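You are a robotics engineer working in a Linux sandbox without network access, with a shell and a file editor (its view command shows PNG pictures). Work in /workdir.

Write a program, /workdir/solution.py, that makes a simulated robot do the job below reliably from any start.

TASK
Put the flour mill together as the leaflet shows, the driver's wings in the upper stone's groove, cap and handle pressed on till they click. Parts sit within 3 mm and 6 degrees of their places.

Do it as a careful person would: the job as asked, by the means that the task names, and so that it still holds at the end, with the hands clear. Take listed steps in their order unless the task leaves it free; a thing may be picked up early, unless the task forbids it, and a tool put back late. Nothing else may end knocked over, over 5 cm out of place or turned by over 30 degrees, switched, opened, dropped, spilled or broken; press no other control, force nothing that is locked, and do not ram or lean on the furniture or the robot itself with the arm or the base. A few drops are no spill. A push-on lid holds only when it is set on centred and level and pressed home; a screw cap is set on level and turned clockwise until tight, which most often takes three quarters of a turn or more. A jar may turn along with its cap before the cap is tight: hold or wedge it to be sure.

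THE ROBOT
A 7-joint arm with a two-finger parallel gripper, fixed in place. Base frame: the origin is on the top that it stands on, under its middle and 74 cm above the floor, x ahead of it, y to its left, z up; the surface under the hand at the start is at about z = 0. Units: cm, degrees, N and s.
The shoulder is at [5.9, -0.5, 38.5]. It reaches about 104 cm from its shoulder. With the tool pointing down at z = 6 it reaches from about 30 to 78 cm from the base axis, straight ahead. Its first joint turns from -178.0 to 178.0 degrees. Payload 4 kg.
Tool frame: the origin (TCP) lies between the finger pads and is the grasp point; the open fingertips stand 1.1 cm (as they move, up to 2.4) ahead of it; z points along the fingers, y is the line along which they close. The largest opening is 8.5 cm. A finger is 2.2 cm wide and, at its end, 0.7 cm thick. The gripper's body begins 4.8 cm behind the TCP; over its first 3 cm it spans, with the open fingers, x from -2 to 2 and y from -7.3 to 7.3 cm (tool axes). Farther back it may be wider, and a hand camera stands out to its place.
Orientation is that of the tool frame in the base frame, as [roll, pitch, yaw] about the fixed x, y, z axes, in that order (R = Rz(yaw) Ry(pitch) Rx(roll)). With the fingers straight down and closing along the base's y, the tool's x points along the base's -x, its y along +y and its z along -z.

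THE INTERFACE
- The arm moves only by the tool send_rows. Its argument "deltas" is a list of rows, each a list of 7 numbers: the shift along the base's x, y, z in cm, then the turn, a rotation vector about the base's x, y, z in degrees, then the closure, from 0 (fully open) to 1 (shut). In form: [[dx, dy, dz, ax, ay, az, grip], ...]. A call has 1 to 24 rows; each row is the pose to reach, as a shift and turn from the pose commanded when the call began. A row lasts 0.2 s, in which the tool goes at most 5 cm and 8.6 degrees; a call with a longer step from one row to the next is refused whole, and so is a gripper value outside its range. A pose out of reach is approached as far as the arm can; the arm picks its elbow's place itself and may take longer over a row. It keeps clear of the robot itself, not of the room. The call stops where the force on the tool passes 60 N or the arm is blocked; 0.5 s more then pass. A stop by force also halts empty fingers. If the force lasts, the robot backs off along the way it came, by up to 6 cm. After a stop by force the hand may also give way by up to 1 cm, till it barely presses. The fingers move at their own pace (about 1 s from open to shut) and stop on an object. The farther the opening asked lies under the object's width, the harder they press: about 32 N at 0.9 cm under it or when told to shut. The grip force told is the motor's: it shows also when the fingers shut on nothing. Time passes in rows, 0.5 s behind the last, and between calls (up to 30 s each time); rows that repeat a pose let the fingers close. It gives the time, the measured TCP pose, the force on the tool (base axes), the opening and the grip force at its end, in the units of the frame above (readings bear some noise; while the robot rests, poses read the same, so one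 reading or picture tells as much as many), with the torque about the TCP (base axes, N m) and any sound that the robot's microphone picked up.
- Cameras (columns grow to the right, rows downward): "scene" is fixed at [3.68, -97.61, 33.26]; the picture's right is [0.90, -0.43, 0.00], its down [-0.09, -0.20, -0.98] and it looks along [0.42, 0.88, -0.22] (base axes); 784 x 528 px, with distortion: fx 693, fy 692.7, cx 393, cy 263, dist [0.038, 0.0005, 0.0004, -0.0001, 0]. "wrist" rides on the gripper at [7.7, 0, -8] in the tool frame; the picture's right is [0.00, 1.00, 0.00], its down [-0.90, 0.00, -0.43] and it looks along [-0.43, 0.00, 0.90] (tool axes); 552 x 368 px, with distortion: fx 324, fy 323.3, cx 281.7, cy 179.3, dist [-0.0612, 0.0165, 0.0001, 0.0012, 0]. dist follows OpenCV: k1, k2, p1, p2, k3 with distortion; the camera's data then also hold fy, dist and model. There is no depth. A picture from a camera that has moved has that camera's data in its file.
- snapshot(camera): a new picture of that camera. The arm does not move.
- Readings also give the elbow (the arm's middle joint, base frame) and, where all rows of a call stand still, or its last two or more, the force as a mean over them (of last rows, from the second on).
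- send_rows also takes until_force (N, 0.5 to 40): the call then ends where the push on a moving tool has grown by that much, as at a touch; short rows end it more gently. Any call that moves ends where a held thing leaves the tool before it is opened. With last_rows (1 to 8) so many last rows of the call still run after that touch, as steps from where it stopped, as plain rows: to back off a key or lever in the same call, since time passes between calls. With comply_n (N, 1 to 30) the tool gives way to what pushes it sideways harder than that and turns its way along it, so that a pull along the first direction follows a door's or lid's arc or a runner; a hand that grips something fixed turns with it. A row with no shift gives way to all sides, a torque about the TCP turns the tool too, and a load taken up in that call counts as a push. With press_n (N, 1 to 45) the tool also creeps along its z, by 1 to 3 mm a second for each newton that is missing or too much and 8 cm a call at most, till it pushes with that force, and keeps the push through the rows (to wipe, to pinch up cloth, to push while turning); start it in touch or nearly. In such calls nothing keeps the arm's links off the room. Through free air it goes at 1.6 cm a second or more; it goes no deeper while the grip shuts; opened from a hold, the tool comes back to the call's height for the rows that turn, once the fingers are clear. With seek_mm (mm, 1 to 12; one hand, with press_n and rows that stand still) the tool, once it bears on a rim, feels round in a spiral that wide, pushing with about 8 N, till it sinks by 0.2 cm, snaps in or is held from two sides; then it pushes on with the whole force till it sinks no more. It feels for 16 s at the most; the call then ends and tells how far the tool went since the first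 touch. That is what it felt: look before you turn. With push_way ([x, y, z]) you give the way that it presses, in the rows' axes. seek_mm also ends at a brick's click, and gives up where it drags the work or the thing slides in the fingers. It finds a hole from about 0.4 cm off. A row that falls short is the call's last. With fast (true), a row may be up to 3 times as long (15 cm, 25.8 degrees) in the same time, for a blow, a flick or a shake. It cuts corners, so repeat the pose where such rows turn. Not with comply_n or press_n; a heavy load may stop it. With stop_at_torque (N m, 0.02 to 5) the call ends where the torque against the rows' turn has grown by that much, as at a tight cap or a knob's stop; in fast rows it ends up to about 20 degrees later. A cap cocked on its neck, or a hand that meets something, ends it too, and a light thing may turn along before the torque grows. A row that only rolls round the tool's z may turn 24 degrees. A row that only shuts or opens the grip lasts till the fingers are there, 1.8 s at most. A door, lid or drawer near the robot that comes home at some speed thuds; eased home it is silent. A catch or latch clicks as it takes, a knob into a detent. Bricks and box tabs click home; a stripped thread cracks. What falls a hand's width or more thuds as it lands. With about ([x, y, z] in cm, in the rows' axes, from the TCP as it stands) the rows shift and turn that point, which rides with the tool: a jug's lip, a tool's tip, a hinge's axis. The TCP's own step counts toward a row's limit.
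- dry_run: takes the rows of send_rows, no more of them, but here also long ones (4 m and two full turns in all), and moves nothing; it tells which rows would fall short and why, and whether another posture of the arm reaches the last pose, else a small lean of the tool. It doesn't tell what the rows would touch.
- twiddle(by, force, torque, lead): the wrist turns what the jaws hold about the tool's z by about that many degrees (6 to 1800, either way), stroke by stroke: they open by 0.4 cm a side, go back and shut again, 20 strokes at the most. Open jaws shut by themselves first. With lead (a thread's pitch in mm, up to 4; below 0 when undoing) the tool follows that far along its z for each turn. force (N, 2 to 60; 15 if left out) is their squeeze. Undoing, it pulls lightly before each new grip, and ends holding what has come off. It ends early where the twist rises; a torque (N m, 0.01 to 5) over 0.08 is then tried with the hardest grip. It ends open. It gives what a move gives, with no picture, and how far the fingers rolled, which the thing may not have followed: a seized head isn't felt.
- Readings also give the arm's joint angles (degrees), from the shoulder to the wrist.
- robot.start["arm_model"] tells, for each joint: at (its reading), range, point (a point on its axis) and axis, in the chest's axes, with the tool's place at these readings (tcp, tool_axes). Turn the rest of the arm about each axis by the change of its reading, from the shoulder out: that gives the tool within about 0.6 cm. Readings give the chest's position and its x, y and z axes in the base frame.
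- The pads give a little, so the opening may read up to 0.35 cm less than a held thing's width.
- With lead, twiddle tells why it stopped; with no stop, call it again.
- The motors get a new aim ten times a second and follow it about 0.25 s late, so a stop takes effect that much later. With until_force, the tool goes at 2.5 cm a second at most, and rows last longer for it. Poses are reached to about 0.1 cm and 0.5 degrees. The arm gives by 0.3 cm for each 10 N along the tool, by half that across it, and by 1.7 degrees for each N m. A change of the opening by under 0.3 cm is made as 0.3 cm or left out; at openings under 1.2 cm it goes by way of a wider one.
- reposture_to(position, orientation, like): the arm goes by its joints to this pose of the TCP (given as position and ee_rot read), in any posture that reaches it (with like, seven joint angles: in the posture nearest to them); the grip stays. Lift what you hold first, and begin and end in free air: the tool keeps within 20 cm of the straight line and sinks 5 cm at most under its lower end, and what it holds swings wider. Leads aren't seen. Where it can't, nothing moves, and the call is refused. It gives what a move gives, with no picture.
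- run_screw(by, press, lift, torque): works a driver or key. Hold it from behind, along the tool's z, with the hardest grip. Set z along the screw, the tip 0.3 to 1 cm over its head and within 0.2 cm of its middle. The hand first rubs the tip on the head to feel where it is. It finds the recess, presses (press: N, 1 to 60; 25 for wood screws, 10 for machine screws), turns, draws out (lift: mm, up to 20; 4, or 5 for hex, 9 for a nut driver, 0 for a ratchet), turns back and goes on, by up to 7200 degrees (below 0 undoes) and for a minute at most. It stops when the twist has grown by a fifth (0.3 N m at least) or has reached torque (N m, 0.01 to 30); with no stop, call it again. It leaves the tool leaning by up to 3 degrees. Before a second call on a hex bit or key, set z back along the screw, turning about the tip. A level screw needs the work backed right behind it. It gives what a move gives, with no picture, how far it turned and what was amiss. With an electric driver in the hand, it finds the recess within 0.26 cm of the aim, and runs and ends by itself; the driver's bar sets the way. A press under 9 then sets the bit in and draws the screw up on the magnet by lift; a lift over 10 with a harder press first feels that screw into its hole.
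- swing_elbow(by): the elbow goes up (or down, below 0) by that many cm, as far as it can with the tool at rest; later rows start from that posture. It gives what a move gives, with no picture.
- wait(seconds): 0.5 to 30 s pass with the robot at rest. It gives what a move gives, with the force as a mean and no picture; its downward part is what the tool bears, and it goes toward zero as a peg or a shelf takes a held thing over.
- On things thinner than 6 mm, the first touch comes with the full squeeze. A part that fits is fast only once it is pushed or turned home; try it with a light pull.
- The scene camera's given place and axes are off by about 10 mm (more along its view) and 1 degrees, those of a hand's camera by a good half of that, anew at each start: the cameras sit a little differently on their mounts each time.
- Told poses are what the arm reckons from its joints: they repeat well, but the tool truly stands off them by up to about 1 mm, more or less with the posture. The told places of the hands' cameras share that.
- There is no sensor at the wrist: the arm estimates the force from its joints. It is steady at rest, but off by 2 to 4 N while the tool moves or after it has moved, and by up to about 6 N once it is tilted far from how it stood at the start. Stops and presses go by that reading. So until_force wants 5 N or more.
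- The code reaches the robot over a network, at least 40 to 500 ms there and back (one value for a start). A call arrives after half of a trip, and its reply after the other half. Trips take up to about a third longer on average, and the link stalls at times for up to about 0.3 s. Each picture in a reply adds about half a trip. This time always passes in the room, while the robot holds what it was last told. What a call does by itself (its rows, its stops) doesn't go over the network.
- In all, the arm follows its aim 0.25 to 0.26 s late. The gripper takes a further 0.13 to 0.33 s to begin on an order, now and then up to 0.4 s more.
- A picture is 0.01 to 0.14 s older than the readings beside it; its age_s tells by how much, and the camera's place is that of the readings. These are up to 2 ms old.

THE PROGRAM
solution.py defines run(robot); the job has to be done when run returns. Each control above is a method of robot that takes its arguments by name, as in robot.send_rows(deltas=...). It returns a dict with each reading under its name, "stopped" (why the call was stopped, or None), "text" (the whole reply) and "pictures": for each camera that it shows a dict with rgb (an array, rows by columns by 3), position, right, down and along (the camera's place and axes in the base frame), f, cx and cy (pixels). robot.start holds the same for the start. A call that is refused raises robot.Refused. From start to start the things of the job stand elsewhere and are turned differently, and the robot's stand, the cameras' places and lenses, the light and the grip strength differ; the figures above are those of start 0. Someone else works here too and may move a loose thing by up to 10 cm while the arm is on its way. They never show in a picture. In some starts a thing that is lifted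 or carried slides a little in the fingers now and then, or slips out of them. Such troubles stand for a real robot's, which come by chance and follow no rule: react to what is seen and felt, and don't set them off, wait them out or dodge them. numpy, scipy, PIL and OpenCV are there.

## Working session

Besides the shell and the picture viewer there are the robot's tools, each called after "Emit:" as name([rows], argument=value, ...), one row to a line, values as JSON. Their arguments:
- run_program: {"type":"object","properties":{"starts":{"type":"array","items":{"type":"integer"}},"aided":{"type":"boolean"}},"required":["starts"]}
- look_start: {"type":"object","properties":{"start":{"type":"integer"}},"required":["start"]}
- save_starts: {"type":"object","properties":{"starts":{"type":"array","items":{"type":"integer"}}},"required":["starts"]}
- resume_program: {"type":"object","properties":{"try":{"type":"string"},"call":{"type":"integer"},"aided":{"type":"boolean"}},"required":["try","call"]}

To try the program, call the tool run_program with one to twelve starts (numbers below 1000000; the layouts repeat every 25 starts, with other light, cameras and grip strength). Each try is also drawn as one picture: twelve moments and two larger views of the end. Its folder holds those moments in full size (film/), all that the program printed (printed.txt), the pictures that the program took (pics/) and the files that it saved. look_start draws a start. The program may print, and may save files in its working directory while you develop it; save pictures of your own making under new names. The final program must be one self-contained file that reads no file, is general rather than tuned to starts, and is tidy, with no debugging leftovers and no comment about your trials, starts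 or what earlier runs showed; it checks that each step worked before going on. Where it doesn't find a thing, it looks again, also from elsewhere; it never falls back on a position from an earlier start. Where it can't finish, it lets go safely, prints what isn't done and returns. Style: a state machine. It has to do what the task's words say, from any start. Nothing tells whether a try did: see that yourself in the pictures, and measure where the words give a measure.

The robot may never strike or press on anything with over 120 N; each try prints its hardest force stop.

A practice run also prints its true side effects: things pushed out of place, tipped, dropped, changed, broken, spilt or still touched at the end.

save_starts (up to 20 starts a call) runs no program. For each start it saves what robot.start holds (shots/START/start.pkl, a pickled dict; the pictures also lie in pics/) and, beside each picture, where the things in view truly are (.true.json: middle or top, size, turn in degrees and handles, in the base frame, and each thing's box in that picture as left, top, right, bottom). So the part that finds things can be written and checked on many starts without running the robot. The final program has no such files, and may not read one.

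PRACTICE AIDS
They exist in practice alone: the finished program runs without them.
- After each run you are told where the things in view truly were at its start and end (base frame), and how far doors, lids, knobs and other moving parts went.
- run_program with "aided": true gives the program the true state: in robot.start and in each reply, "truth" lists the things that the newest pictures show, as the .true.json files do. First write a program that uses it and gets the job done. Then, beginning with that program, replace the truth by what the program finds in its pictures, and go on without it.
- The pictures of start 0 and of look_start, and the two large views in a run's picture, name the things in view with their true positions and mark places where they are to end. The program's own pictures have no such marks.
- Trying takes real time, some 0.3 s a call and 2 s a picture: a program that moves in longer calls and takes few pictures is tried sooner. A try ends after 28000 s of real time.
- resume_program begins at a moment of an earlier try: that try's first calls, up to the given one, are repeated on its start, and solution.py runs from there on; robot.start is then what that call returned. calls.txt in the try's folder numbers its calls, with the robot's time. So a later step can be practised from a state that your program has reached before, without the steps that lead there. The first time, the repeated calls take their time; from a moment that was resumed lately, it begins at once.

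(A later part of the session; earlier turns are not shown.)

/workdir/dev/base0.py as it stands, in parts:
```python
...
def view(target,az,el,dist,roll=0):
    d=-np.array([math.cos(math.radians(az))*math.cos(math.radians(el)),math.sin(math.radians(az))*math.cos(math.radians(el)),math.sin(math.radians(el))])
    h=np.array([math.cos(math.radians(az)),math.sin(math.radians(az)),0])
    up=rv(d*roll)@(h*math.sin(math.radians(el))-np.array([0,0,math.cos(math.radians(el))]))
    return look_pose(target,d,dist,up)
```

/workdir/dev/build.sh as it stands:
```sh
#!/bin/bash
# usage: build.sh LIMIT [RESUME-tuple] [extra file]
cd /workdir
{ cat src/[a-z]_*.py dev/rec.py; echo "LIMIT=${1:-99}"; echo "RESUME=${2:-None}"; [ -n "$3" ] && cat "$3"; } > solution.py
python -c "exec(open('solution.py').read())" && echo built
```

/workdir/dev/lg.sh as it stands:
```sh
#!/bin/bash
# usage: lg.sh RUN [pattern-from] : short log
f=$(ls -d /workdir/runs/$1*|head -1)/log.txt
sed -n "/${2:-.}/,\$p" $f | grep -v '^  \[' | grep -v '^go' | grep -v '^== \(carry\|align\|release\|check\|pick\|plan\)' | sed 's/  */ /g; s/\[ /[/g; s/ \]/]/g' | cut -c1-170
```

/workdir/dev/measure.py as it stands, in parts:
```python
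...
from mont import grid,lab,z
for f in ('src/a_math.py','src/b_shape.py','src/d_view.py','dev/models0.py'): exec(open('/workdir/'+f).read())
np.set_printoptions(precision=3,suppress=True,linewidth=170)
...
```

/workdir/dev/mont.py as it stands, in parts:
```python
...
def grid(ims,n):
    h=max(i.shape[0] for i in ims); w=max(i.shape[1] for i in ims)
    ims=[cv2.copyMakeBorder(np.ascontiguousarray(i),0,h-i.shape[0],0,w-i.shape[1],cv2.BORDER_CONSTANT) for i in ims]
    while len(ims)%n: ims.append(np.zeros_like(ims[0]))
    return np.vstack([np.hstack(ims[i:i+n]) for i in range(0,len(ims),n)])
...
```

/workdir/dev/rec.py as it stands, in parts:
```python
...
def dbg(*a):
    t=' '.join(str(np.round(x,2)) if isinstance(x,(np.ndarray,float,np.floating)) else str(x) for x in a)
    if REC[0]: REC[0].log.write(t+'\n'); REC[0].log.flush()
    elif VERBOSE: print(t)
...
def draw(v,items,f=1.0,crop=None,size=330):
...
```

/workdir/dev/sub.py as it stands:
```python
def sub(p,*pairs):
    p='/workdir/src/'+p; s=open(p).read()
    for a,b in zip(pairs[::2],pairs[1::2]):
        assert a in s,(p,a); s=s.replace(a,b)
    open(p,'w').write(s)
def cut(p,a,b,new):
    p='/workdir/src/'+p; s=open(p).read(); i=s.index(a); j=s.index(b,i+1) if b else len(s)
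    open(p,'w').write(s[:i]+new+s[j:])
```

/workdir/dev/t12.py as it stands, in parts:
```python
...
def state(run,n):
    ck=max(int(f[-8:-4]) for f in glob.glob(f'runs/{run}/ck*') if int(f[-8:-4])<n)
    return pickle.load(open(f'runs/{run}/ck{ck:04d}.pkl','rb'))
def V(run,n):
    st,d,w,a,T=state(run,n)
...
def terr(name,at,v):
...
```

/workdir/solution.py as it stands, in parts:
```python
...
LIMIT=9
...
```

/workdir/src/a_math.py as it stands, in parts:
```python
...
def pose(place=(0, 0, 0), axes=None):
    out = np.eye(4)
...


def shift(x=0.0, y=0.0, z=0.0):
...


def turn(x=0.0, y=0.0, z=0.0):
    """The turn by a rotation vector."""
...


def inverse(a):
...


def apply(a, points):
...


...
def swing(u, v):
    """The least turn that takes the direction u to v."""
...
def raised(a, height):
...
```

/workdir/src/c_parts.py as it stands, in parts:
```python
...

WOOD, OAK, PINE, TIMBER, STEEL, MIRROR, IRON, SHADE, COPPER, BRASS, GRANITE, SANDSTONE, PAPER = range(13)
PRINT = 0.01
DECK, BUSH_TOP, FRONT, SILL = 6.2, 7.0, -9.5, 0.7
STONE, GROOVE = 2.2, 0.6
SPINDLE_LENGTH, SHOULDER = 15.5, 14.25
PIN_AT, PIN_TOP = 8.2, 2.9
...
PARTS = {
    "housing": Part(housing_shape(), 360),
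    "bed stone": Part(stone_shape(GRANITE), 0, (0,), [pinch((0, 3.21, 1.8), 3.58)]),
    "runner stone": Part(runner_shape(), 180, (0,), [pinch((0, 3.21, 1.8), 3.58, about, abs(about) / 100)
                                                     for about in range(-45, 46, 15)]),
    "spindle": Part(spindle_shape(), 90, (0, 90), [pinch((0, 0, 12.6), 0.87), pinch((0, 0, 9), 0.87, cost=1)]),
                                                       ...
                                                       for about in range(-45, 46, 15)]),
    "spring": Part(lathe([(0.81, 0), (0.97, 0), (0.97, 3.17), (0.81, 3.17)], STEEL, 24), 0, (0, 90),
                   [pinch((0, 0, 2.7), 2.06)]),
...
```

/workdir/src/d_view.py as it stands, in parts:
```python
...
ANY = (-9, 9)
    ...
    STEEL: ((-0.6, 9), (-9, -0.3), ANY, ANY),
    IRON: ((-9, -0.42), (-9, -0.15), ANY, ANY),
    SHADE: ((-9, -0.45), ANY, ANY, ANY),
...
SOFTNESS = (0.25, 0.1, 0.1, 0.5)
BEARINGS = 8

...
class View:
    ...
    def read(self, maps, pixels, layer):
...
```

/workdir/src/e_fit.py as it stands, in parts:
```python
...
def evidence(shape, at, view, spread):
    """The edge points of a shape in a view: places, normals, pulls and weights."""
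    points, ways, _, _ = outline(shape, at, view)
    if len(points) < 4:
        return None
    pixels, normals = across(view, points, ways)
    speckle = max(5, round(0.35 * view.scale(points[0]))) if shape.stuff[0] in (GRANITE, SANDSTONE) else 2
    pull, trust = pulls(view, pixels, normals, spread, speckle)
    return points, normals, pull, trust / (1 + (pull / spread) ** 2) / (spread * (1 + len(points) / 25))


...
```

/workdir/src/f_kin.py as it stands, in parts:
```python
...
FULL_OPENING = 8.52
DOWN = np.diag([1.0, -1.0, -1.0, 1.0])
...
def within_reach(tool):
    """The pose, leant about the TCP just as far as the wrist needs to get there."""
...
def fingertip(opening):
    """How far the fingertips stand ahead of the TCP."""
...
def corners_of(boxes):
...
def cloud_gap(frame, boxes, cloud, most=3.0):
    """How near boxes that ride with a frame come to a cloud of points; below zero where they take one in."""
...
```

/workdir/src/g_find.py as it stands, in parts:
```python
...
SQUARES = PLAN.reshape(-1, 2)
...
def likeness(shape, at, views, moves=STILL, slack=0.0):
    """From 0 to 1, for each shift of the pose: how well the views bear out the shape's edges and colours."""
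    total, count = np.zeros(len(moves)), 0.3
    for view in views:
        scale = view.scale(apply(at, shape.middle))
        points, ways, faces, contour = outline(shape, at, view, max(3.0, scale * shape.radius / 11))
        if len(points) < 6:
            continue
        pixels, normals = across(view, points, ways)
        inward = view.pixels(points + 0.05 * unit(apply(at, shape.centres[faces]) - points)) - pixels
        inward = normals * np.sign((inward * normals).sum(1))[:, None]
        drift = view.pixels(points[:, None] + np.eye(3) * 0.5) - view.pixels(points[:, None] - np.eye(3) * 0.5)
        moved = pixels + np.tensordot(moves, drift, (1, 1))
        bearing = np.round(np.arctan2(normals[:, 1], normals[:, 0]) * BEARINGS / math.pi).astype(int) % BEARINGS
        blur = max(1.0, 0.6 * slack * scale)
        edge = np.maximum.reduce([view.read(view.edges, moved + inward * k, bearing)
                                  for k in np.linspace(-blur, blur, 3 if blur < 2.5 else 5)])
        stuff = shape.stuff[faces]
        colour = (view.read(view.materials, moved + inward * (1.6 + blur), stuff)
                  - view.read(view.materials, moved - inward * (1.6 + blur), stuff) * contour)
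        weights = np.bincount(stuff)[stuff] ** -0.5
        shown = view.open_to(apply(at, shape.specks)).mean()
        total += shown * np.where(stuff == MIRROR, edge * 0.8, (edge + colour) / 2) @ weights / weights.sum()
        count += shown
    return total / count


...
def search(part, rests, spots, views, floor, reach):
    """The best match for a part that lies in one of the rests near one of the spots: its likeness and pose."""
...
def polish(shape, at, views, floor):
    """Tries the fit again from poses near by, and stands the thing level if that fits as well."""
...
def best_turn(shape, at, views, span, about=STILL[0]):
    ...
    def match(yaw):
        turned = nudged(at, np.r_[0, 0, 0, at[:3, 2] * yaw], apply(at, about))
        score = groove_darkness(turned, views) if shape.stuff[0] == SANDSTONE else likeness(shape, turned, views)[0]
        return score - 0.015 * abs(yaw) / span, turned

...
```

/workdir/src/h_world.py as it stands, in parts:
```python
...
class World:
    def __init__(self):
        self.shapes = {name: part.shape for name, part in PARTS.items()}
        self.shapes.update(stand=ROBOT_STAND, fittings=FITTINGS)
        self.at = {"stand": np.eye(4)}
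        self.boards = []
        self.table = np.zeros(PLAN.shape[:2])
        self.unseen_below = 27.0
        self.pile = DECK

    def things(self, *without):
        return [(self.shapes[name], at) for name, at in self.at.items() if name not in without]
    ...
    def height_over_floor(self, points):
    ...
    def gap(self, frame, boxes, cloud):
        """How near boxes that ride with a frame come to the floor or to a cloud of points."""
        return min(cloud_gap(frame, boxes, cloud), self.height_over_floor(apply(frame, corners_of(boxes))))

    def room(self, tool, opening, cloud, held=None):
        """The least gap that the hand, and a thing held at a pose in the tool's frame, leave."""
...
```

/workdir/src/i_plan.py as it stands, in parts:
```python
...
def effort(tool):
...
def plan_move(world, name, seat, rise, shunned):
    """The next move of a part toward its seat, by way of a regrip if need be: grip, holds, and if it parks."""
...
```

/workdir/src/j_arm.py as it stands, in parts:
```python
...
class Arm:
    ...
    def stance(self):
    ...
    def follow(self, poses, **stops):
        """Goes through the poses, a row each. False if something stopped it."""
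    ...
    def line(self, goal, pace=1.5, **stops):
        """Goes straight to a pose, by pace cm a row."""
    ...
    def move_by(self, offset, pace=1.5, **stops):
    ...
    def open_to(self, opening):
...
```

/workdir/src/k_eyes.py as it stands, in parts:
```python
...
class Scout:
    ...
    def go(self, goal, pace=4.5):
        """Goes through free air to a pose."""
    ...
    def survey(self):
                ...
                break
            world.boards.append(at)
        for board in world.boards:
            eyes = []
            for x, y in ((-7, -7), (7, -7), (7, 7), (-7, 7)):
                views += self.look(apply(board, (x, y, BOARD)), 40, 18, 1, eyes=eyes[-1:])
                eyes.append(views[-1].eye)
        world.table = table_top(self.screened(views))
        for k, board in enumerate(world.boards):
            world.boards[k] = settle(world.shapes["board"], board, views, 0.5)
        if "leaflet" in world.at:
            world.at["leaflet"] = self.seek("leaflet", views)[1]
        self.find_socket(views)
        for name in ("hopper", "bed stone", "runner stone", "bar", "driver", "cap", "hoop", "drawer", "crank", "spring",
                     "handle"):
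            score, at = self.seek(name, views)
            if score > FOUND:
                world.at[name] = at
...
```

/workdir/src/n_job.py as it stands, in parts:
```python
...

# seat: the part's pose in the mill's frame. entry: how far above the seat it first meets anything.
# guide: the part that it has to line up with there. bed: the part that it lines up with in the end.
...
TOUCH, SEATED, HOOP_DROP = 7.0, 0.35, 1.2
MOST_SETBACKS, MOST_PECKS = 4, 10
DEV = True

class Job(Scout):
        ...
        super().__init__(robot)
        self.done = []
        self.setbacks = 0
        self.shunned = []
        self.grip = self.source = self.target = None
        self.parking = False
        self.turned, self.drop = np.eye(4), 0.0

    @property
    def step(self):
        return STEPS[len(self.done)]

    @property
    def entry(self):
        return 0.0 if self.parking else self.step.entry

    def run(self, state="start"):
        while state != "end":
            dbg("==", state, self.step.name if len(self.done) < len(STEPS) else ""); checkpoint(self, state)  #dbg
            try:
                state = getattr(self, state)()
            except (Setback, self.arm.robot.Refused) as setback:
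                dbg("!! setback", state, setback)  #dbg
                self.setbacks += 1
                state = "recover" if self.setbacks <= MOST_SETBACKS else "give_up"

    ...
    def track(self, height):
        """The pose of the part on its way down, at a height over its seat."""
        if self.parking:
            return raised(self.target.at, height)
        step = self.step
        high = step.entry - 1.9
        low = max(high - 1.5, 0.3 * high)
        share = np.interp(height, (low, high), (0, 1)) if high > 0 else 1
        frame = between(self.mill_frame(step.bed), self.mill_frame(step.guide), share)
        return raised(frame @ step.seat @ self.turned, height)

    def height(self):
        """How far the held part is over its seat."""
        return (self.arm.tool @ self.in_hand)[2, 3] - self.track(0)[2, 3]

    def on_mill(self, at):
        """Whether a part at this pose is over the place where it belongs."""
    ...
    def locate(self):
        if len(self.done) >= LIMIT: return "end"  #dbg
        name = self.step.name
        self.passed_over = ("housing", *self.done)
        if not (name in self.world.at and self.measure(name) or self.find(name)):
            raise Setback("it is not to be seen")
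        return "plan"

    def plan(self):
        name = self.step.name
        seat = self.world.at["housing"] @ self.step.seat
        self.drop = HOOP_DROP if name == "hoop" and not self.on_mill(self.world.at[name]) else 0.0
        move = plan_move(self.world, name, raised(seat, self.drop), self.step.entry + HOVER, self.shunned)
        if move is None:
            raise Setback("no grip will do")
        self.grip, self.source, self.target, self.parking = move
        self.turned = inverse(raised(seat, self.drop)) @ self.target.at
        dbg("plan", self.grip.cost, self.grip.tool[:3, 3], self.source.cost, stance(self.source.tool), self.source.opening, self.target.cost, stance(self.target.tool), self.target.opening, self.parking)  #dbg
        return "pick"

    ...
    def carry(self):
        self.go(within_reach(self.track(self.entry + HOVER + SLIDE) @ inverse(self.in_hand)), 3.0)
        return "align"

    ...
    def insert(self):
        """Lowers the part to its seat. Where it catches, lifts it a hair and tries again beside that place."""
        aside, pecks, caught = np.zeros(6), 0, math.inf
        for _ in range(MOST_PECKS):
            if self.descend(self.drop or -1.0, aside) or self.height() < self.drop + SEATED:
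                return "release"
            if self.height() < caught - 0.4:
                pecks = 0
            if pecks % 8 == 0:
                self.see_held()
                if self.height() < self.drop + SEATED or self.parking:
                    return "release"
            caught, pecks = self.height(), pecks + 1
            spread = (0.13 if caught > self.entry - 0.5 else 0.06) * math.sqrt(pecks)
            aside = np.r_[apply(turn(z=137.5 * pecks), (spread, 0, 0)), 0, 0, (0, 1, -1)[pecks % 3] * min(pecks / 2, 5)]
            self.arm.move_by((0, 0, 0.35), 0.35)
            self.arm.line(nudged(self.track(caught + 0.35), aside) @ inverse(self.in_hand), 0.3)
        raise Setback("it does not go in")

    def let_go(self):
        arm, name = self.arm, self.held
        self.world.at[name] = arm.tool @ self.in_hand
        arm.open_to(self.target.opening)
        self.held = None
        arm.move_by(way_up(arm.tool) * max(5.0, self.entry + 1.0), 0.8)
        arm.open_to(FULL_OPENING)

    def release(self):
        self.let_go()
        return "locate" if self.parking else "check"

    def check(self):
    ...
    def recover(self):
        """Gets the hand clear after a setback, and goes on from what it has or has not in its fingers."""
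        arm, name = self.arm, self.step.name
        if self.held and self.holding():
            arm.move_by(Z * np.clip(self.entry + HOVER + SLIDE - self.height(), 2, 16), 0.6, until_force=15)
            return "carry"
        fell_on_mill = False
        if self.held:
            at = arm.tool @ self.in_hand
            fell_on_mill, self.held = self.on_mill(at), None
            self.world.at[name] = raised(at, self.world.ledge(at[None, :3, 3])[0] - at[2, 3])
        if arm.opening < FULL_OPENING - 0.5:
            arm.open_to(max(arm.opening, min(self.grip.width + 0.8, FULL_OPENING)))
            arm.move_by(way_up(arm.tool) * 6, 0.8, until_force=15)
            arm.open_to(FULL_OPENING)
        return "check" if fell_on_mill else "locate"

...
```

View /workdir/tmp/m.png

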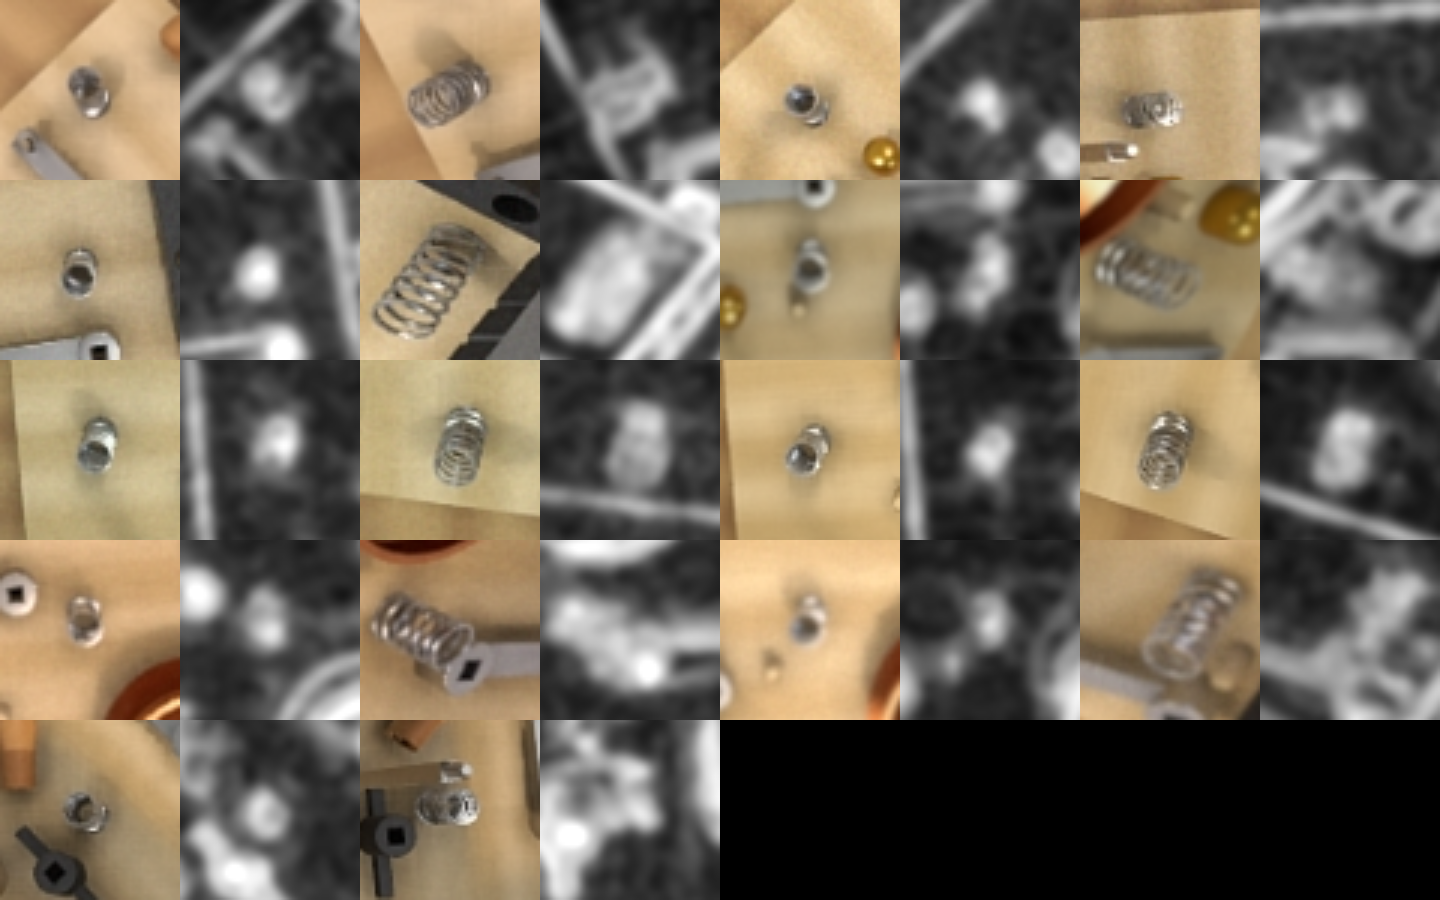

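```bash
cd /workdir && cat > tmp/e.py <<'EOF'
import sys; sys.path.insert(0,'dev')
from sub import *
sub('c_parts.py',
"WOOD, OAK, PINE, TIMBER, STEEL, MIRROR, IRON, SHADE, COPPER, BRASS, GRANITE, SANDSTONE, PAPER = range(13)",
"WOOD, OAK, PINE, TIMBER, STEEL, MIRROR, COIL, IRON, SHADE, COPPER, BRASS, GRANITE, SANDSTONE, PAPER = range(14)",
"(0.81, 3.17)], STEEL, 24)","(0.81, 3.17)], COIL, 24)")
sub('d_view.py',"    IRON: ((-9, -0.42)","    COIL: ((-0.95, 9), (-9, -0.1), ANY, (-3.8, 9)),\n    IRON: ((-9, -0.42)",
"if shape.stuff[0]" if False else "BEARINGS = 8","BEARINGS = 8")
sub('g_find.py',
"""        colour = (view.read(view.materials, moved + inward * (1.6 + blur), stuff)
                  - view.read(view.materials, moved - inward * (1.6 + blur), stuff) * contour)
""",
"""        deep = 1.6 + blur + 0.15 * scale * (shape.stuff[0] == COIL)
        colour = (view.read(view.materials, moved + inward * deep, stuff)
                  - view.read(view.materials, moved - inward * deep, stuff) * contour)
""")
sub('e_fit.py',"shape.stuff[0] in (GRANITE, SANDSTONE)","shape.stuff[0] in (GRANITE, SANDSTONE, COIL)")
EOF
python tmp/e.py && cat > dev/t14.py <<'EOF'
exec(open('dev/t12.py').read().split("if __name__")[0])
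def world_of(run,n):
    st,d,w,a,T=state(run,n); W=World(); W.__dict__.update(w); return W,d,T
if __name__=='__main__':
  part=PARTS['spring']; ims=[]
  for ns,spot in (((275,279,282),(78.2,6)),((319,323,326),(69.4,1.8)),((308,312,316),(69.4,1.8)),((329,333,336),(79,-21)),((385,388,392),(51,66)),((297,301,305),(63,-6))):
    W,d,T=world_of('017_start2',ns[0]); vs=[V('017_start2',n) for n in ns if os.path.exists(f'runs/017_start2/s{n:04d}.pkl')]
    sc,at=search(part,part.rests,[np.array(spot)],vs,W.ledge,2.0); s2,at=polish(part.shape,at,vs,W.ledge); print(ns,round(sc,2),round(s2,2),terr('spring',at,vs[0]))
    ims+=[draw(v,[(part.shape,at)],crop=0,size=260) for v in vs]
  cv2.imwrite('tmp/m.png',grid(ims[:9],3))
EOF
python dev/t14.py
```

```text
(275, 279, 282) 0.56 0.58 [0.11 0.03 0.1 ] y-0.4 tilt 0.0/0
(319, 323, 326) 0.6 0.6 [ 0.   -0.05  0.12] y0.1 tilt 92.5/90
(308, 312, 316) 0.62 0.62 [ 0.07 -0.03 -0.12] y0.3 tilt 89.2/90
(329, 333, 336) 0.16 0.16 [ 11.16 -22.    -0.73] y0.4 tilt 73.2/90
(385, 388, 392) 0.06 0.06 [-17.4   65.99  -0.72] y0.3 tilt 113.3/90
(297, 301, 305) 0.1 0.06 [-6.96 -7.83 -0.94] y-0.2 tilt 66.7/90
```

```bash
cd /workdir && cat > tmp/e.py <<'EOF'
import sys; sys.path.insert(0,'dev')
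from sub import *
cut('n_job.py',"# seat: the part's pose","DEV = True",'''# seat: the part's pose in the mill's frame. entry: how far from the seat it first meets anything.
# guide: the part that it has to line up with there. bed: the part that it lines up with in the end.
# short: how far from the seat the fingers let it go. way: the side from which it comes.
# pushers: poses of the shut hand, in the part's frame, in which it presses the part home.
Step = namedtuple("Step", "name seat entry guide bed short way pushers", defaults=(0.0, Z, ()))
SPINDLE_FOOT = 4.0
SPINDLE_TIP = SPINDLE_FOOT + SPINDLE_LENGTH


def threaded(name, height, guide, bed, **more):
    return Step(name, shift(z=height), SPINDLE_TIP - height, guide, bed, **more)


def on_top(height):
    return [shift(z=height + fingertip(0)) @ turn(z=yaw) @ DOWN for yaw in range(0, 360, 15)]


STEPS = [
    Step("bed stone", shift(z=DECK), BUSH_TOP - DECK, "housing", "housing"),
    Step("runner stone", shift(z=DECK + STONE), 0.0, "housing", "housing"),
    Step("spindle", shift(z=SPINDLE_FOOT), DECK + 2 * STONE - SPINDLE_FOOT, "housing", "housing"),
    threaded("driver", 9.8, "spindle", "runner stone"),
    threaded("spring", 12.2, "spindle", "driver"),
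    threaded("hoop", DECK, "housing", "housing", short=1.2),
    threaded("hopper", 11.0, "hoop", "hoop"),
    threaded("bar", 14.9, "spindle", "hopper"),
    threaded("crank", 16.6, "spindle", "bar"),
    threaded("cap", 18.2, "spindle", "spindle", pushers=on_top(2.0)),
    Step("handle", shift(PIN_AT, 0, 17.4), PIN_TOP - 0.8, "crank", "crank", pushers=on_top(4.6)),
    Step("drawer", shift(0, FRONT, SILL), 7.8, "housing", "housing", short=2.9, way=-Y,
         pushers=[shift(0, -3.4, 0.9) @ turn(x=lean) @ turn(z=yaw) @ DOWN @ shift(z=-fingertip(0))
                  for lean in (0, 10, 20) for yaw in (-90, 90)]),
]
HOVER, SLIDE = 1.3, 2.0
TOUCH, SEATED = 7.0, 0.35
MOST_SETBACKS, MOST_PECKS = 4, 12
''')
sub('n_job.py',
"""    def run(self, state""","""    @property
    def way(self):
        return Z if self.parking else self.world.at["housing"][:3, :3] @ self.step.way

    def run(self, state""",
"return raised(frame @ step.seat @ self.turned, height)",
"""return pose(self.way * height + Z * min(height / 10, 0.2) * (1 - self.way[2])) @ frame @ step.seat @ self.turned""",
"return (self.arm.tool @ self.in_hand)[2, 3] - self.track(0)[2, 3]",
"return (self.arm.tool @ self.in_hand - self.track(0))[:3, 3] @ self.way",
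"""        name = self.step.name
        seat = self.world.at["housing"] @ self.step.seat
        self.drop = HOOP_DROP if name == "hoop" and not self.on_mill(self.world.at[name]) else 0.0
        move = plan_move(self.world, name, raised(seat, self.drop), self.step.entry + HOVER, self.shunned)
""","""        step, self.parking = self.step, False
        self.drop = 0.0 if self.on_mill(self.world.at[step.name]) else step.short
        goal = pose(self.way * self.drop) @ self.world.at["housing"] @ step.seat
        move = plan_move(self.world, step.name, goal, step.entry * self.way[2] + HOVER, self.shunned)
""",
"self.turned = inverse(raised(seat, self.drop)) @ self.target.at",
"self.turned, self.drop = (np.eye(4), 0.0) if self.parking else (inverse(goal) @ self.target.at, self.drop)",
"self.go(within_reach(self.track(self.entry + HOVER + SLIDE) @ inverse(self.in_hand)), 3.0)",
"self.go(within_reach(raised(self.track(self.entry + HOVER), SLIDE) @ inverse(self.in_hand)), 3.0)",
"""            aside = np.r_[apply(turn(z=137.5 * pecks), (spread, 0, 0)), 0, 0, (0, 1, -1)[pecks % 3] * min(pecks / 2, 5)]
            self.arm.move_by((0, 0, 0.35), 0.35)
""","""            aside = np.r_[apply(swing(Z, self.way) @ turn(z=137.5 * pecks), (spread, 0, 0)),
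                          Z * (0, 1, -1)[pecks % 3] * min(pecks / 2, 5) * max(self.way[2], 0.2)]
            self.arm.move_by(self.way * 0.35, 0.35)
""",
"max(5.0, self.entry + 1.0), 0.8)","max(5.0, self.entry * self.way[2] + 1.0), 0.8)",
"""        return "locate" if self.parking else "check"
""","""        return "locate" if self.parking else "press" if self.step.pushers else "check"

    def press(self):
        \"\"\"Pushes the part home with the shut fingers.\"\"\"
        step, arm, world = self.step, self.arm, self.world
        cloud, home = world.cloud(step.name), self.track(0)
        pusher = min(step.pushers, key=lambda pusher: (
            effort(home @ pusher) + 10 * max(1.0 - world.room(home @ pusher, 0, cloud), 0)
            + abs(stance(home @ pusher)[5] - arm.stance()[5]) / 200))
        before = (world.at[step.name] - home)[:3, 3] @ self.way + 1.0
        arm.open_to(0)
        self.go(pose(self.way * before) @ home @ pusher)
        arm.line(pose(self.way * -1.0) @ home @ pusher, 0.2, until_force=TOUCH)
        dbg("  touch", (arm.tool - home @ pusher)[:3, 3] @ self.way, arm.force, arm.clicks)  #dbg
        clicks = arm.clicks
        for force in (12, 20, 28, 36, 45):
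            arm.follow([arm.aim] * 6, press_n=force, push_way=[*map(float, -self.way)])
            dbg("  press", force, (arm.tool - home @ pusher)[:3, 3] @ self.way, arm.force, arm.clicks)  #dbg
            if arm.clicks > clicks or step.name == "drawer":
                break
        arm.move_by(self.way * 2.5, 0.6)
        arm.move_by(Z * 3)
        arm.open_to(FULL_OPENING)
        world.at[step.name] = home
        return "check"
""",
"""            arm.move_by(Z * np.clip(self.entry + HOVER + SLIDE - self.height(), 2, 16), 0.6, until_force=15)
""","""            if self.way[2] < 0.5 and self.height() < self.entry + 0.5:
                arm.line(self.track(self.entry + HOVER) @ inverse(self.in_hand), 0.6, until_force=15)
            arm.move_by(Z * np.clip(self.entry + HOVER + SLIDE - self.height(), 2, 16), 0.6, until_force=15)
""",
"""        if len(self.done) >= LIMIT: return "end"  #dbg
""","""        if len(self.done) >= LIMIT: return "end"  #dbg
        if len(self.done) == len(STEPS):
            return "end"
""")
sub('h_world.py',"        self.pile = DECK\n","        self.pile = DECK\n        self.wall = (X, math.inf)\n",
"""        return min(cloud_gap(frame, boxes, cloud), self.height_over_floor(apply(frame, corners_of(boxes))))""",
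"""        corners, (facing, wall) = apply(frame, corners_of(boxes)), self.wall
        return min(cloud_gap(frame, boxes, cloud), self.height_over_floor(corners), wall - (corners @ facing).max())""")
sub('k_eyes.py',"""        for k, board in enumerate(world.boards):
            world.boards[k] = settle""","""        facing = world.at["housing"][:3, 0]
        world.wall = facing, (SQUARES[world.table.ravel() > 0] @ facing[:2]).max()
        dbg("wall", world.wall[1] - world.at["housing"][:3, 3] @ facing)  #dbg
        for k, board in enumerate(world.boards):
            world.boards[k] = settle""")
EOF
python tmp/e.py && dev/build.sh 99
```

```text
built
```

Emit:
run_program(starts=[5,7], aided=true)

```text
start 5: the program ran to its end; ended at 1450 s after 628 calls; force stops 0; side effects: none; picture: runs/018_start5/film.png
truly, at the start (base frame, cm): flour mill housing middle [53.0, 10.9, 3.5], turned 137.0 degrees; bed stone middle [76.9, 6.9, 2.1], turned -51.0 degrees; runner stone middle [90.3, -4.1, 2.1], turned 45.0 degrees; wooden hoop middle [72.1, -19.6, 3.7], turned -131.0 degrees; flour drawer middle [63.7, -7.5, 2.9], turned -51.0 degrees; spindle middle [23.0, 25.1, 8.8], turned 135.0 degrees; winged driver middle [42.8, 25.1, 2.2], turned 135.0 degrees; short spring middle [25.6, 34.5, 2.6], turned -125.0 degrees; hopper middle [34.6, 18.4, 3.3], turned 135.0 degrees; bearing bar middle [46.5, 31.3, 1.9], turned 135.0 degrees; mill crank middle [32.5, 35.4, 2.5], turned 135.0 degrees; crank handle middle [43.7, 40.4, 2.2], turned -178.0 degrees; spindle cap middle [34.4, 41.6, 2.0], turned -129.0 degrees; flour mill leaflet middle [36.4, -11.3, 13.3], turned 137.0 degrees; hopper board middle [35.0, 28.6, 1.9], turned 135.0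 degrees
truly, at the end (base frame, cm): flour mill housing middle [53.0, 10.9, 3.5], turned 137.0 degrees; bed stone middle [52.2, 10.0, 7.3], turned 54.0 degrees; runner stone middle [51.0, 10.3, 9.5], turned -49.0 degrees; wooden hoop middle [51.6, 10.4, 12.4], turned 173.0 degrees; flour drawer middle [63.7, -7.5, 2.9], turned -51.0 degrees; spindle middle [52.1, 10.0, 11.8], turned 145.0 degrees; winged driver middle [39.7, 2.6, 1.2], turned 150.0 degrees; short spring middle [46.0, 17.5, 1.6], turned 63.0 degrees; hopper middle [40.1, 21.5, 3.3], turned 145.0 degrees; bearing bar middle [46.5, 31.3, 1.9], turned 135.0 degrees; mill crank middle [32.5, 35.4, 2.5], turned 135.0 degrees; crank handle middle [43.7, 40.3, 2.2], turned -122.0 degrees; spindle cap middle [34.4, 41.6, 2.0], turned -129.0 degrees; hopper board middle [35.0, 28.6, 1.9], turned 135.0 degrees; flour mill leaflet middle [36.3, -11.5, 13.3], turned 137.0 degrees; bakery box front wall middle [43.7, 25.3, -21.9], turned to 0.0 degrees (shut 90.0, open 0.0)
truly, parts that move: bakery box left front ear turns from 90 (shut) to 0 (open) degrees: -0 at the start, -0 to -0 on the way, -0 at the end; bakery box right front ear turns from 90 (shut) to 0 (open) degrees: -0 at the start, -0 to -0 on the way, -0 at the end; bakery box front wall turns from 90 (shut) to 0 (open) degrees: 0 at the start, 0 to 0 on the way, 0 at the end
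Not done: hopper, bar, crank, cap, handle, drawer

start 7: the program ran to its end; ended at 1660 s after 853 calls; force stops 0; side effects: mill bridge is still touched; picture: runs/018_start7/film.png
truly, at the start (base frame, cm): flour mill housing middle [53.3, 11.3, 3.5], turned 131.0 degrees; bed stone middle [76.9, 6.6, 2.1], turned 106.0 degrees; runner stone middle [88.1, -2.1, 2.0], turned 138.0 degrees; wooden hoop middle [71.5, -28.5, 3.3], turned 108.0 degrees; flour drawer middle [62.6, -3.1, 2.9], turned -146.0 degrees; spindle middle [23.0, 25.1, 8.8], turned 135.0 degrees; winged driver middle [42.8, 25.1, 2.2], turned 135.0 degrees; short spring middle [28.3, 34.5, 2.6], turned -44.0 degrees; hopper middle [32.4, 20.2, 3.3], turned -56.0 degrees; bearing bar middle [49.4, 32.7, 1.9], turned 138.0 degrees; mill crank middle [37.3, 34.4, 2.5], turned 48.0 degrees; crank handle middle [44.7, 46.0, 1.2], turned -12.0 degrees; spindle cap middle [39.0, 30.1, 2.0], turned 132.0 degrees; flour mill leaflet middle [34.0, -9.1, 13.3], turned 134.0 degrees; millstone board middle [72.5, -8.8, 0.5], turned 135.0 degrees
truly, at the end (base frame, cm): flour mill housing middle [53.3, 11.2, 3.5], turned 131.0 degrees; bed stone middle [52.4, 10.4, 7.3], turned 53.0 degrees; runner stone middle [52.8, 9.9, 9.5], turned -36.0 degrees; wooden hoop middle [52.7, 10.0, 11.6], turned -7.0 degrees; flour drawer middle [62.6, -3.1, 2.9], turned -146.0 degrees; spindle middle [52.2, 10.2, 11.8], turned -37.0 degrees; hopper middle [52.8, 10.9, 16.3], turned 35.0 degrees; bearing bar middle [51.8, 9.9, 19.0], turned 135.0 degrees; mill crank middle [37.3, 34.4, 2.5], turned 48.0 degrees; crank handle middle [44.7, 46.0, 1.2], turned -12.0 degrees; spindle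 cap middle [39.0, 30.1, 2.0], turned 132.0 degrees; flour mill leaflet middle [34.0, -9.1, 13.3], turned 134.0 degrees; hopper board middle [35.0, 28.6, 1.9], turned 135.0 degrees; millstone board middle [72.5, -8.8, 0.5], turned 135.0 degrees
Not done: bar, crank, cap, handle, drawer
```

```bash
cd /workdir && dev/lg.sh 018_start5 | grep -v '^seek' | head -120
```

```text
== start bed stone
mount [-0.29 0.11 1.15 0.49 -0.44 -0.3] [0.64] at [52.88 11.03 3.67] yaw 136.9 tilt 0.1 ERR [-0.12 0.13 0.17] y-0.1 t0
wall 59.26
socket [0.39 0.12 0.11 0.12 0.17 0.12 0.16 0.08] at [22.78 25.27 8.72] yaw 135.0 tilt 0.3 ERR [-0.22 0.17 -0.08] y-0.0 t0
== locate bed stone
measure bed stone 0.62 at [76.77 7.03 2.29] yaw 1.5 tilt 0.0 ERR [-0.13 0.13 0.19] y0.0 t0
plan 2.0 [0. 3.21 3.45] 0.0 [6.56 68.09 4.64 0. 0. -110.03] 5.58 0.8 [8.5 46.65 9.82 0.04 0.08 -6.63] 5.58 False
before pick [0.54] 0.54 [0.06 0.03 -0.02 0.01 0.02 0.01]
gripped 3.56 3.58 [-0.05 -0.01 -0.03]
held 0.46 [-0.01 -0.02 0. -0.21 0.27 0.02] at [51.99 10.19 11.57] yaw -178.1 tilt 0.5 ERR [-0.21 0.19 0.27] y0.0 t1
held 0.53 [0. -0. -0.01 0.06 -0.13 0.01] at [52. 10.19 9.55] yaw -178.1 tilt 0.1 ERR [-0.1 0.19 0.25] y0.0 t-1
guide [0.42] [-0.04 0.03 0.01 -0. -0. -0.03] at [52.84 11.06 3.68] yaw 136.8 tilt 0.1 ERR [-0.16 0.16 0.18] y-0.2 t0
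== insert bed stone
 descend False 0.04 [0. 0. 0. 0. 0. 0.] [-0.2 -0.3 -1.4] 0
check 0.64 [0.06 0.04 0.19 0.] at [52.05 10.13 7.52] yaw -178.3 tilt 0.2 ERR [-0.15 0.13 0.22] y0.0 t0
== locate runner stone
measure runner stone 0.54 at [90.11 -4.02 2.17] yaw 45.0 tilt 1.0 ERR [-0.19 0.08 0.07] y-0.0 t1
plan 1.5 [1.21 3.01 3.07] 1.13 [-0.72 82.8 4.1 5.31 -20.29 15.77] 5.58 0.87 [13.24 50.27 11.65 -19.92 -1.18 -86.38] 5.58 False
before pick [0.42] 0.42 [-0.01 -0.01 0.01 -0.03 0. 0.17]
gripped 3.63 3.58 [0. -0.11 0.06]
!! setback pick it is not in the fingers
== recover runner stone
== locate runner stone
measure runner stone 0.52 at [90.2 -3.63 2.3] yaw 46.9 tilt 0.4 ERR [-0.1 0.17 0.2] y-0.1 t0
plan 1.5 [1.21 3.01 3.07] 2.15 [-0.48 82.84 4.27 5.87 -18.67 17.37] 5.58 0.87 [13.24 50.27 11.65 -19.92 -1.18 -86.38] 5.58 False
before pick [0.41] 0.41 [-0.04 -0.02 -0.01 -0. -0.03 0.27]
gripped 3.61 3.58 [0.01 -0.13 0.07]
held 0.41 [-0.08 0.15 -0.08 -1.69 -0.38 0.79] at [52.03 10.15 12.91] yaw -42.3 tilt 1.4 ERR [-0.07 0.25 0.21] y-0.3 t-3
held 0.5 [0.01 -0.01 -0.02 -1.85 -0.49 -0.14] at [52.06 10.1 10.96] yaw -43.4 tilt 1.8 ERR [-0.04 0.2 0.26] y-0.4 t-0
guide [0.24] [0.01 0.02 -0.01 0. 0.01 0.] at [52.85 11.08 3.68] yaw 136.8 tilt 0.1 ERR [-0.15 0.18 0.18] y-0.2 t0
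== insert runner stone
 descend False 0.04 [0. 0. 0. 0. 0. 0.] [-1.8 -0.3 -1.8] 0
check 0.57 [0.07 0.01 0.2 0.22] at [51.99 10.1 9.69] yaw -42.9 tilt 0.3 ERR [-0.11 0.2 0.19] y0.1 t0
== locate spindle
measure spindle 0.46 at [22.86 25.19 8.81] yaw 134.9 tilt 0.1 ERR [-0.14 0.09 0.01] y-0.1 t0
plan 0.0 [0.07 0. 13.02] 0.06 [56.33 30.32 14.08 -9.73 1.95 78.57] 2.87 0.06 [12.52 47.08 17.19 -8.21 -5.56 124.32] 2.87 False
before pick [0.36] 0.42 [-0.02 -0. -0. -0.04 0.03 0.03]
gripped 0.88 0.87 [0.07 0.01 -0.03]
held 0.35 [0.14 -0.08 0.24 0.44 0.32 -3.03] at [52.1 10.02 22.09] yaw 133.9 tilt 0.6 ERR [-0.1 0.02 0.29] y-3.1 t1
held 0.45 [-0.02 0.03 -0.02 0.94 1.26 0.2] at [51.9 10.23 19.82] yaw 136.9 tilt 1.7 ERR [-0.3 0.13 0.22] y-3.1 t1
held 0.44 [0. -0. -0. 0.05 0.04 0.13] at [51.98 10.18 19.88] yaw 137.0 tilt 0.3 ERR [-0.32 0.18 0.28] y-3.0 t-2
guide [0.35] [-0.01 -0.07 0. 0. 0. 0.04] at [52.84 11.01 3.68] yaw 136.9 tilt 0.1 ERR [-0.16 0.11 0.18] y-0.1 t0
== insert spindle
 descend False 3.04 [0. 0. 0. 0. 0. 0.] [-1.9 -2.1 1.8] 0
held 0.39 [-0.01 -0.01 0. 0.12 0.23 -1.79] at [52.05 10.1 15.] yaw 135.2 tilt 0.3 ERR [-0.25 0.2 0.3] y-4.8 t-2
 descend False 3.06 [-0.04 0.04 0. 0. 0. 0.5] [-2.1 -1.6 2.3] 0
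 descend False 3.05 [0.01 -0.08 -0. -0. -0. -1.] [-1.9 -2.3 0.6] 0
 descend False 3.05 [0.06 0.08 -0. 0. 0. 0.] [-1.9 -1.8 0.6] 0
 descend False 3.03 [-0.12 -0.02 0. 0. 0. 2.] [-2.6 -1.7 1.3] 0
 descend False 3.05 [0.11 -0.07 -0. -0. -0. -2.5] [-1.7 1.4 -0.3] 0
 descend False 3.03 [-0.04 0.14 0. 0. 0. 0.] [-2. -0.4 1.6] 0
 descend False 3.05 [-0.07 -0.14 0. 0. 0. 3.5] [-2. 0.1 2.6] 0
 descend False 3.05 [0.16 0.06 -0. -0. -0. -4.] [-2.6 -0.5 1.4] 0
held 0.39 [0.01 -0.01 0.01 -0.04 -0.05 0.05] at [52.16 10.11 15.] yaw 133.0 tilt 0.2 ERR [-0.24 0.21 0.3] y-5.0 t-2
 descend False 0.08 [-0.17 0.07 0. 0. 0. 0.] [-1.8 1.2 1.] 0
spindle [-0.02 -0.08 4.07 -0.19 -0.05 3.24] at [52.06 10.11 12.] yaw 140.1 tilt 0.2 ERR [-0.04 0.11 0.2] y-0.9 t0
check 0.43 [0.06 0.07 0.2 3.24] at [52.06 10.11 12.] yaw 139.1 tilt 0.2 ERR [-0.04 0.11 0.2] y-1.9 t0
== locate driver
measure driver 0.64 at [42.68 25.18 2.46] yaw 135.0 tilt 0.0 ERR [-0.12 0.08 0.26] y0.0 t0
plan 2.0 [0.6 0. 3.74] 0.25 [35.23 44.38 5. -19.71 -3.4 99.79] 3.66 1.99 [12.97 46.76 13.72 -16.55 -11.08 123.91] 4.36 False
before pick [0.59] 0.59 [-0.05 -0.02 -0. 0.04 0.05 0.04]
gripped 2.31 2.36 [0.04 -0.01 0.]
held 0.54 [0.05 0.02 -0.01 0.47 0.43 -0.13] at [52.1 10.09 24.11] yaw 140.1 tilt 0.8 ERR [-0.2 0.09 0.21] y0.1 t1
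held 0.62 [0.01 0. -0. -0.1 0.3 0.] at [52.04 10.05 22.19] yaw 140.1 tilt 0.3 ERR [-0.16 0.05 0.29] y0.1 t-1
guide [0.38] [-0.08 -0.05 -0. 0.14 -0.24 0.05] at [52.01 10.08 12.] yaw 140.2 tilt 0.4 ERR [-0.09 0.08 0.2] y-0.8 t0
== insert driver
 descend False 0.04 [0. 0. 0. 0. 0. 0.] [-1.1 0.6 3.] 0
spindle [-0.02 -0.07 4.06 -0.07 0.1 2.86] at [52.04 10.13 11.99] yaw 139.7 tilt 0.0 ERR [-0.06 0.13 0.19] y1.7 t0
check 0.39 [0.08 -0.03 0.39 0.43] at [52.08 10.1 11.15] yaw 137.3 tilt 0.3 ERR [-0.12 0.1 0.15] y0.3 t0
== locate spring
measure spring 0.58 at [25.46 34.58 2.68] yaw 1.8 tilt 0.0 ERR [-0.14 0.08 0.08] y0.0 t0
plan 0.2 [-0.14 0. 3.5] 0.06 [60.83 39.71 4.59 -9.7 2.43 75.94] 4.06 1.49 [12.24 47.01 15.88 7.67 -6.39 -130.37] 4.06 False
before pick [0.51] 0.51 [0.02 -0.01 -0. -0.02 -0.02 -0.02]
gripped 2.11 2.06 [0.06 -0. 0.02]
held 0.43 [0.07 0.22 -0.03 -0.11 0.39 0.03] at [52.18 10.35 24.51] yaw 64.9 tilt 0.3 ERR [0.08 0.25 0.01] y0.0 t0
held 0.51 [0.12 0.3 -0.22 0.09 0.07 -0.02] at [52.2 10.49 22.36] yaw 64.4 tilt 0.0 ERR [0.2 0.49 -0.14] y0.0 t0
held 0.5 [0.01 0.03 -0.02 0.16 -0.01 -0.03] at [52.14 10.21 22.52] yaw 64.9 tilt 0.2 ERR [0.24 0.51 -0.18] y0.0 t0
guide [0.31] [0.06 -0.02 0. 0.07 0.22 -0.2] at [52.07 10.12 11.99] yaw 139.5 tilt 0.2 ERR [-0.03 0.12 0.19] y1.5 t0
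== insert spring
 descend False -0.37 [0. 0. 0. 0. 0. 0.] [-1.1 -0.3 3.3] 0
spindle [-0.02 -0.07 4.06 -1.24 -0.64 2.33] at [52.01 9.94 11.99] yaw 139.2 tilt 1.4 ERR [-0.09 0.14 0.19] y1.2 t0
check 0.44 [0.25 0.02 0.65 0.] at [51.93 9.85 13.99] yaw 62.5 tilt 0.7 ERR [-0.07 0.15 0.19] y0.0 t1
== locate hoop
measure hoop 0.57 at [72. -19.49 3.89] yaw 0.6 tilt 0.0 ERR [-0.1 0.11 0.19] y0.0 t0
plan 0.6 [0.4 5.56 6.3] 0.25 [-17.59 63.4 7.48 -18.99 -6.26 108.24] 2.58 1.25 [14.3 41.72 13.89 -19.48 4.38 77.6] 1.38 False
before pick [0.53] 0.53 [0.02 0.02 0.02 0.16 0.02 0.02]
gripped 0.73 0.58 [0.06 -0.01 -0.02]
held 0.47 [0. -0.22 0.03 0.12 -0.54 0.04] at [52.05 9.88 25.72] yaw 92.0 tilt 0.5 ERR [-0.05 0.18 0.32] y0.0 t1
held 0.55 [-0.01 -0.03 -0.03 0.07 -0.14 -0.01] at [52. 10.06 23.73] yaw 92.0 tilt 0.3 ERR [-0.1 0.16 0.23] y0.0 t0
guide [0.13] [0.04 0.06 0. -0. -0. -0.] at [52.89 11.07 3.68] yaw 136.9 tilt 0.1 ERR [-0.11 0.17 0.18] y-0.1 t0
== insert hoop
 descend False 3.73 [0. 0. 0. 0. 0. 0.] [-1. -1.3 0.6] 0
held 0.42 [-0. 0. -0. -0.2 -0.51 0.03] at [51.99 10.16 12.88] yaw 91.8 tilt 0.5 ERR [-0.11 0.16 0.28] y0.0 t-1
 descend False 3.78 [-0.04 0.04 0. 0. 0. 0.5] [-1.2 0.2 1.6] 0
 descend False 3.76 [0.01 -0.08 -0. -0. -0. -1.] [-3.6 -0.2 2.8] 0
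 descend False 3.77 [0.06 0.08 -0. 0. 0. 0.] [-2.6 -1. 0.9] 0
 descend False 3.74 [-0.12 -0.02 0. 0. 0. 2.] [-1.1 -0.9 1.2] 0
 descend False 3.77 [0.11 -0.07 -0. -0. -0. -2.5] [-1.3 -0.9 2.4] 0
 descend False 3.78 [-0.04 0.14 0. 0. 0. 0.] [-3.1 0.2 2.8] 0
 descend False 3.74 [-0.07 -0.14 0. 0. 0. 3.5] [-2.6 1.9 1.5] 0
 descend False 3.76 [0.16 0.06 -0. -0. -0. -4.] [-0.9 -0.6 2.4] 0
held 0.42 [-0. 0.01 -0.03 -0.34 -0.39 0.01] at [52.18 10.16 12.86] yaw 87.9 tilt 0.4 ERR [-0.12 0.16 0.26] y0.0 t-1
 descend False 3.75 [-0.17 0.07 0. 0. 0. 0.] [-1.3 -0.1 2.4] 0
 descend False 3.76 [0.08 -0.17 -0. 0. 0. 5.] [-3.5 0.4 3.] 0
 descend False 3.76 [0.06 0.19 0. -0. -0. -5.] [-1.8 -0.3 2.] 0
!! setback insert it does not go in
== recover hoop
held 0.18 [-0.06 -0.36 -1.86 0.08 0.48 0.01] at [51.91 9.81 23.77] yaw 92.0 tilt 0.8 ERR [0.31 0.01 -0.53] y0.0 t-11 ***
held 0.24 [-0.01 -0.02 0.06 0.12 0.91 -0.01] at [52.04 10.2 23.68] yaw 91.9 tilt 0.9 ERR [0.34 0. -0.52] y0.0 t-11 ***
guide [0.2] [0. 0.01 0. -0. -0. -0.02] at [52.89 11.08 3.69] yaw 136.9 tilt 0.1 ERR [-0.11 0.18 0.19] y-0.1 t0
== insert hoop
 descend False 4.95 [0. 0. 0. 0. 0. 0.] [-1.9 -0.5 0.2] 0
held 0.17 [0. -0.13 -2.45 -0.19 -0.03 -0.] at [52.1 10.02 11.62] yaw 91.9 tilt 0.3 ERR [-0.2 -0.28 -3.98] y0.0 t-1 ***
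 descend False 2.37 [-0.04 0.04 0. 0. 0. 0.5] [-1.6 -1.2 1.] 0
 descend False 2.31 [0.01 -0.08 -0. -0. -0. -1.] [-2.3 -1. 1.5] 0
 descend False 2.27 [0.06 0.08 -0. 0. 0. 0.] [-1.6 -0.6 0.5] 0
 descend True 1.31 [-0.12 -0.02 0. 0. 0. 2.] [-3.4 0.6 3.7] 0
spindle [-0.03 0.01 4.07 1.1 0.06 5.03] at [52.15 10.25 12.] yaw 141.9 tilt 1.1 ERR [-0.05 0.15 0.2] y-3.1 t0
check 0.23 [0.5 2.89 0.67 0.] at [51.77 10.58 11.98] yaw 91.9 tilt 0.6 ERR [0.27 -1.22 -1.82] y0.0 t-6 ***
!! setback check it is not on the mill
```

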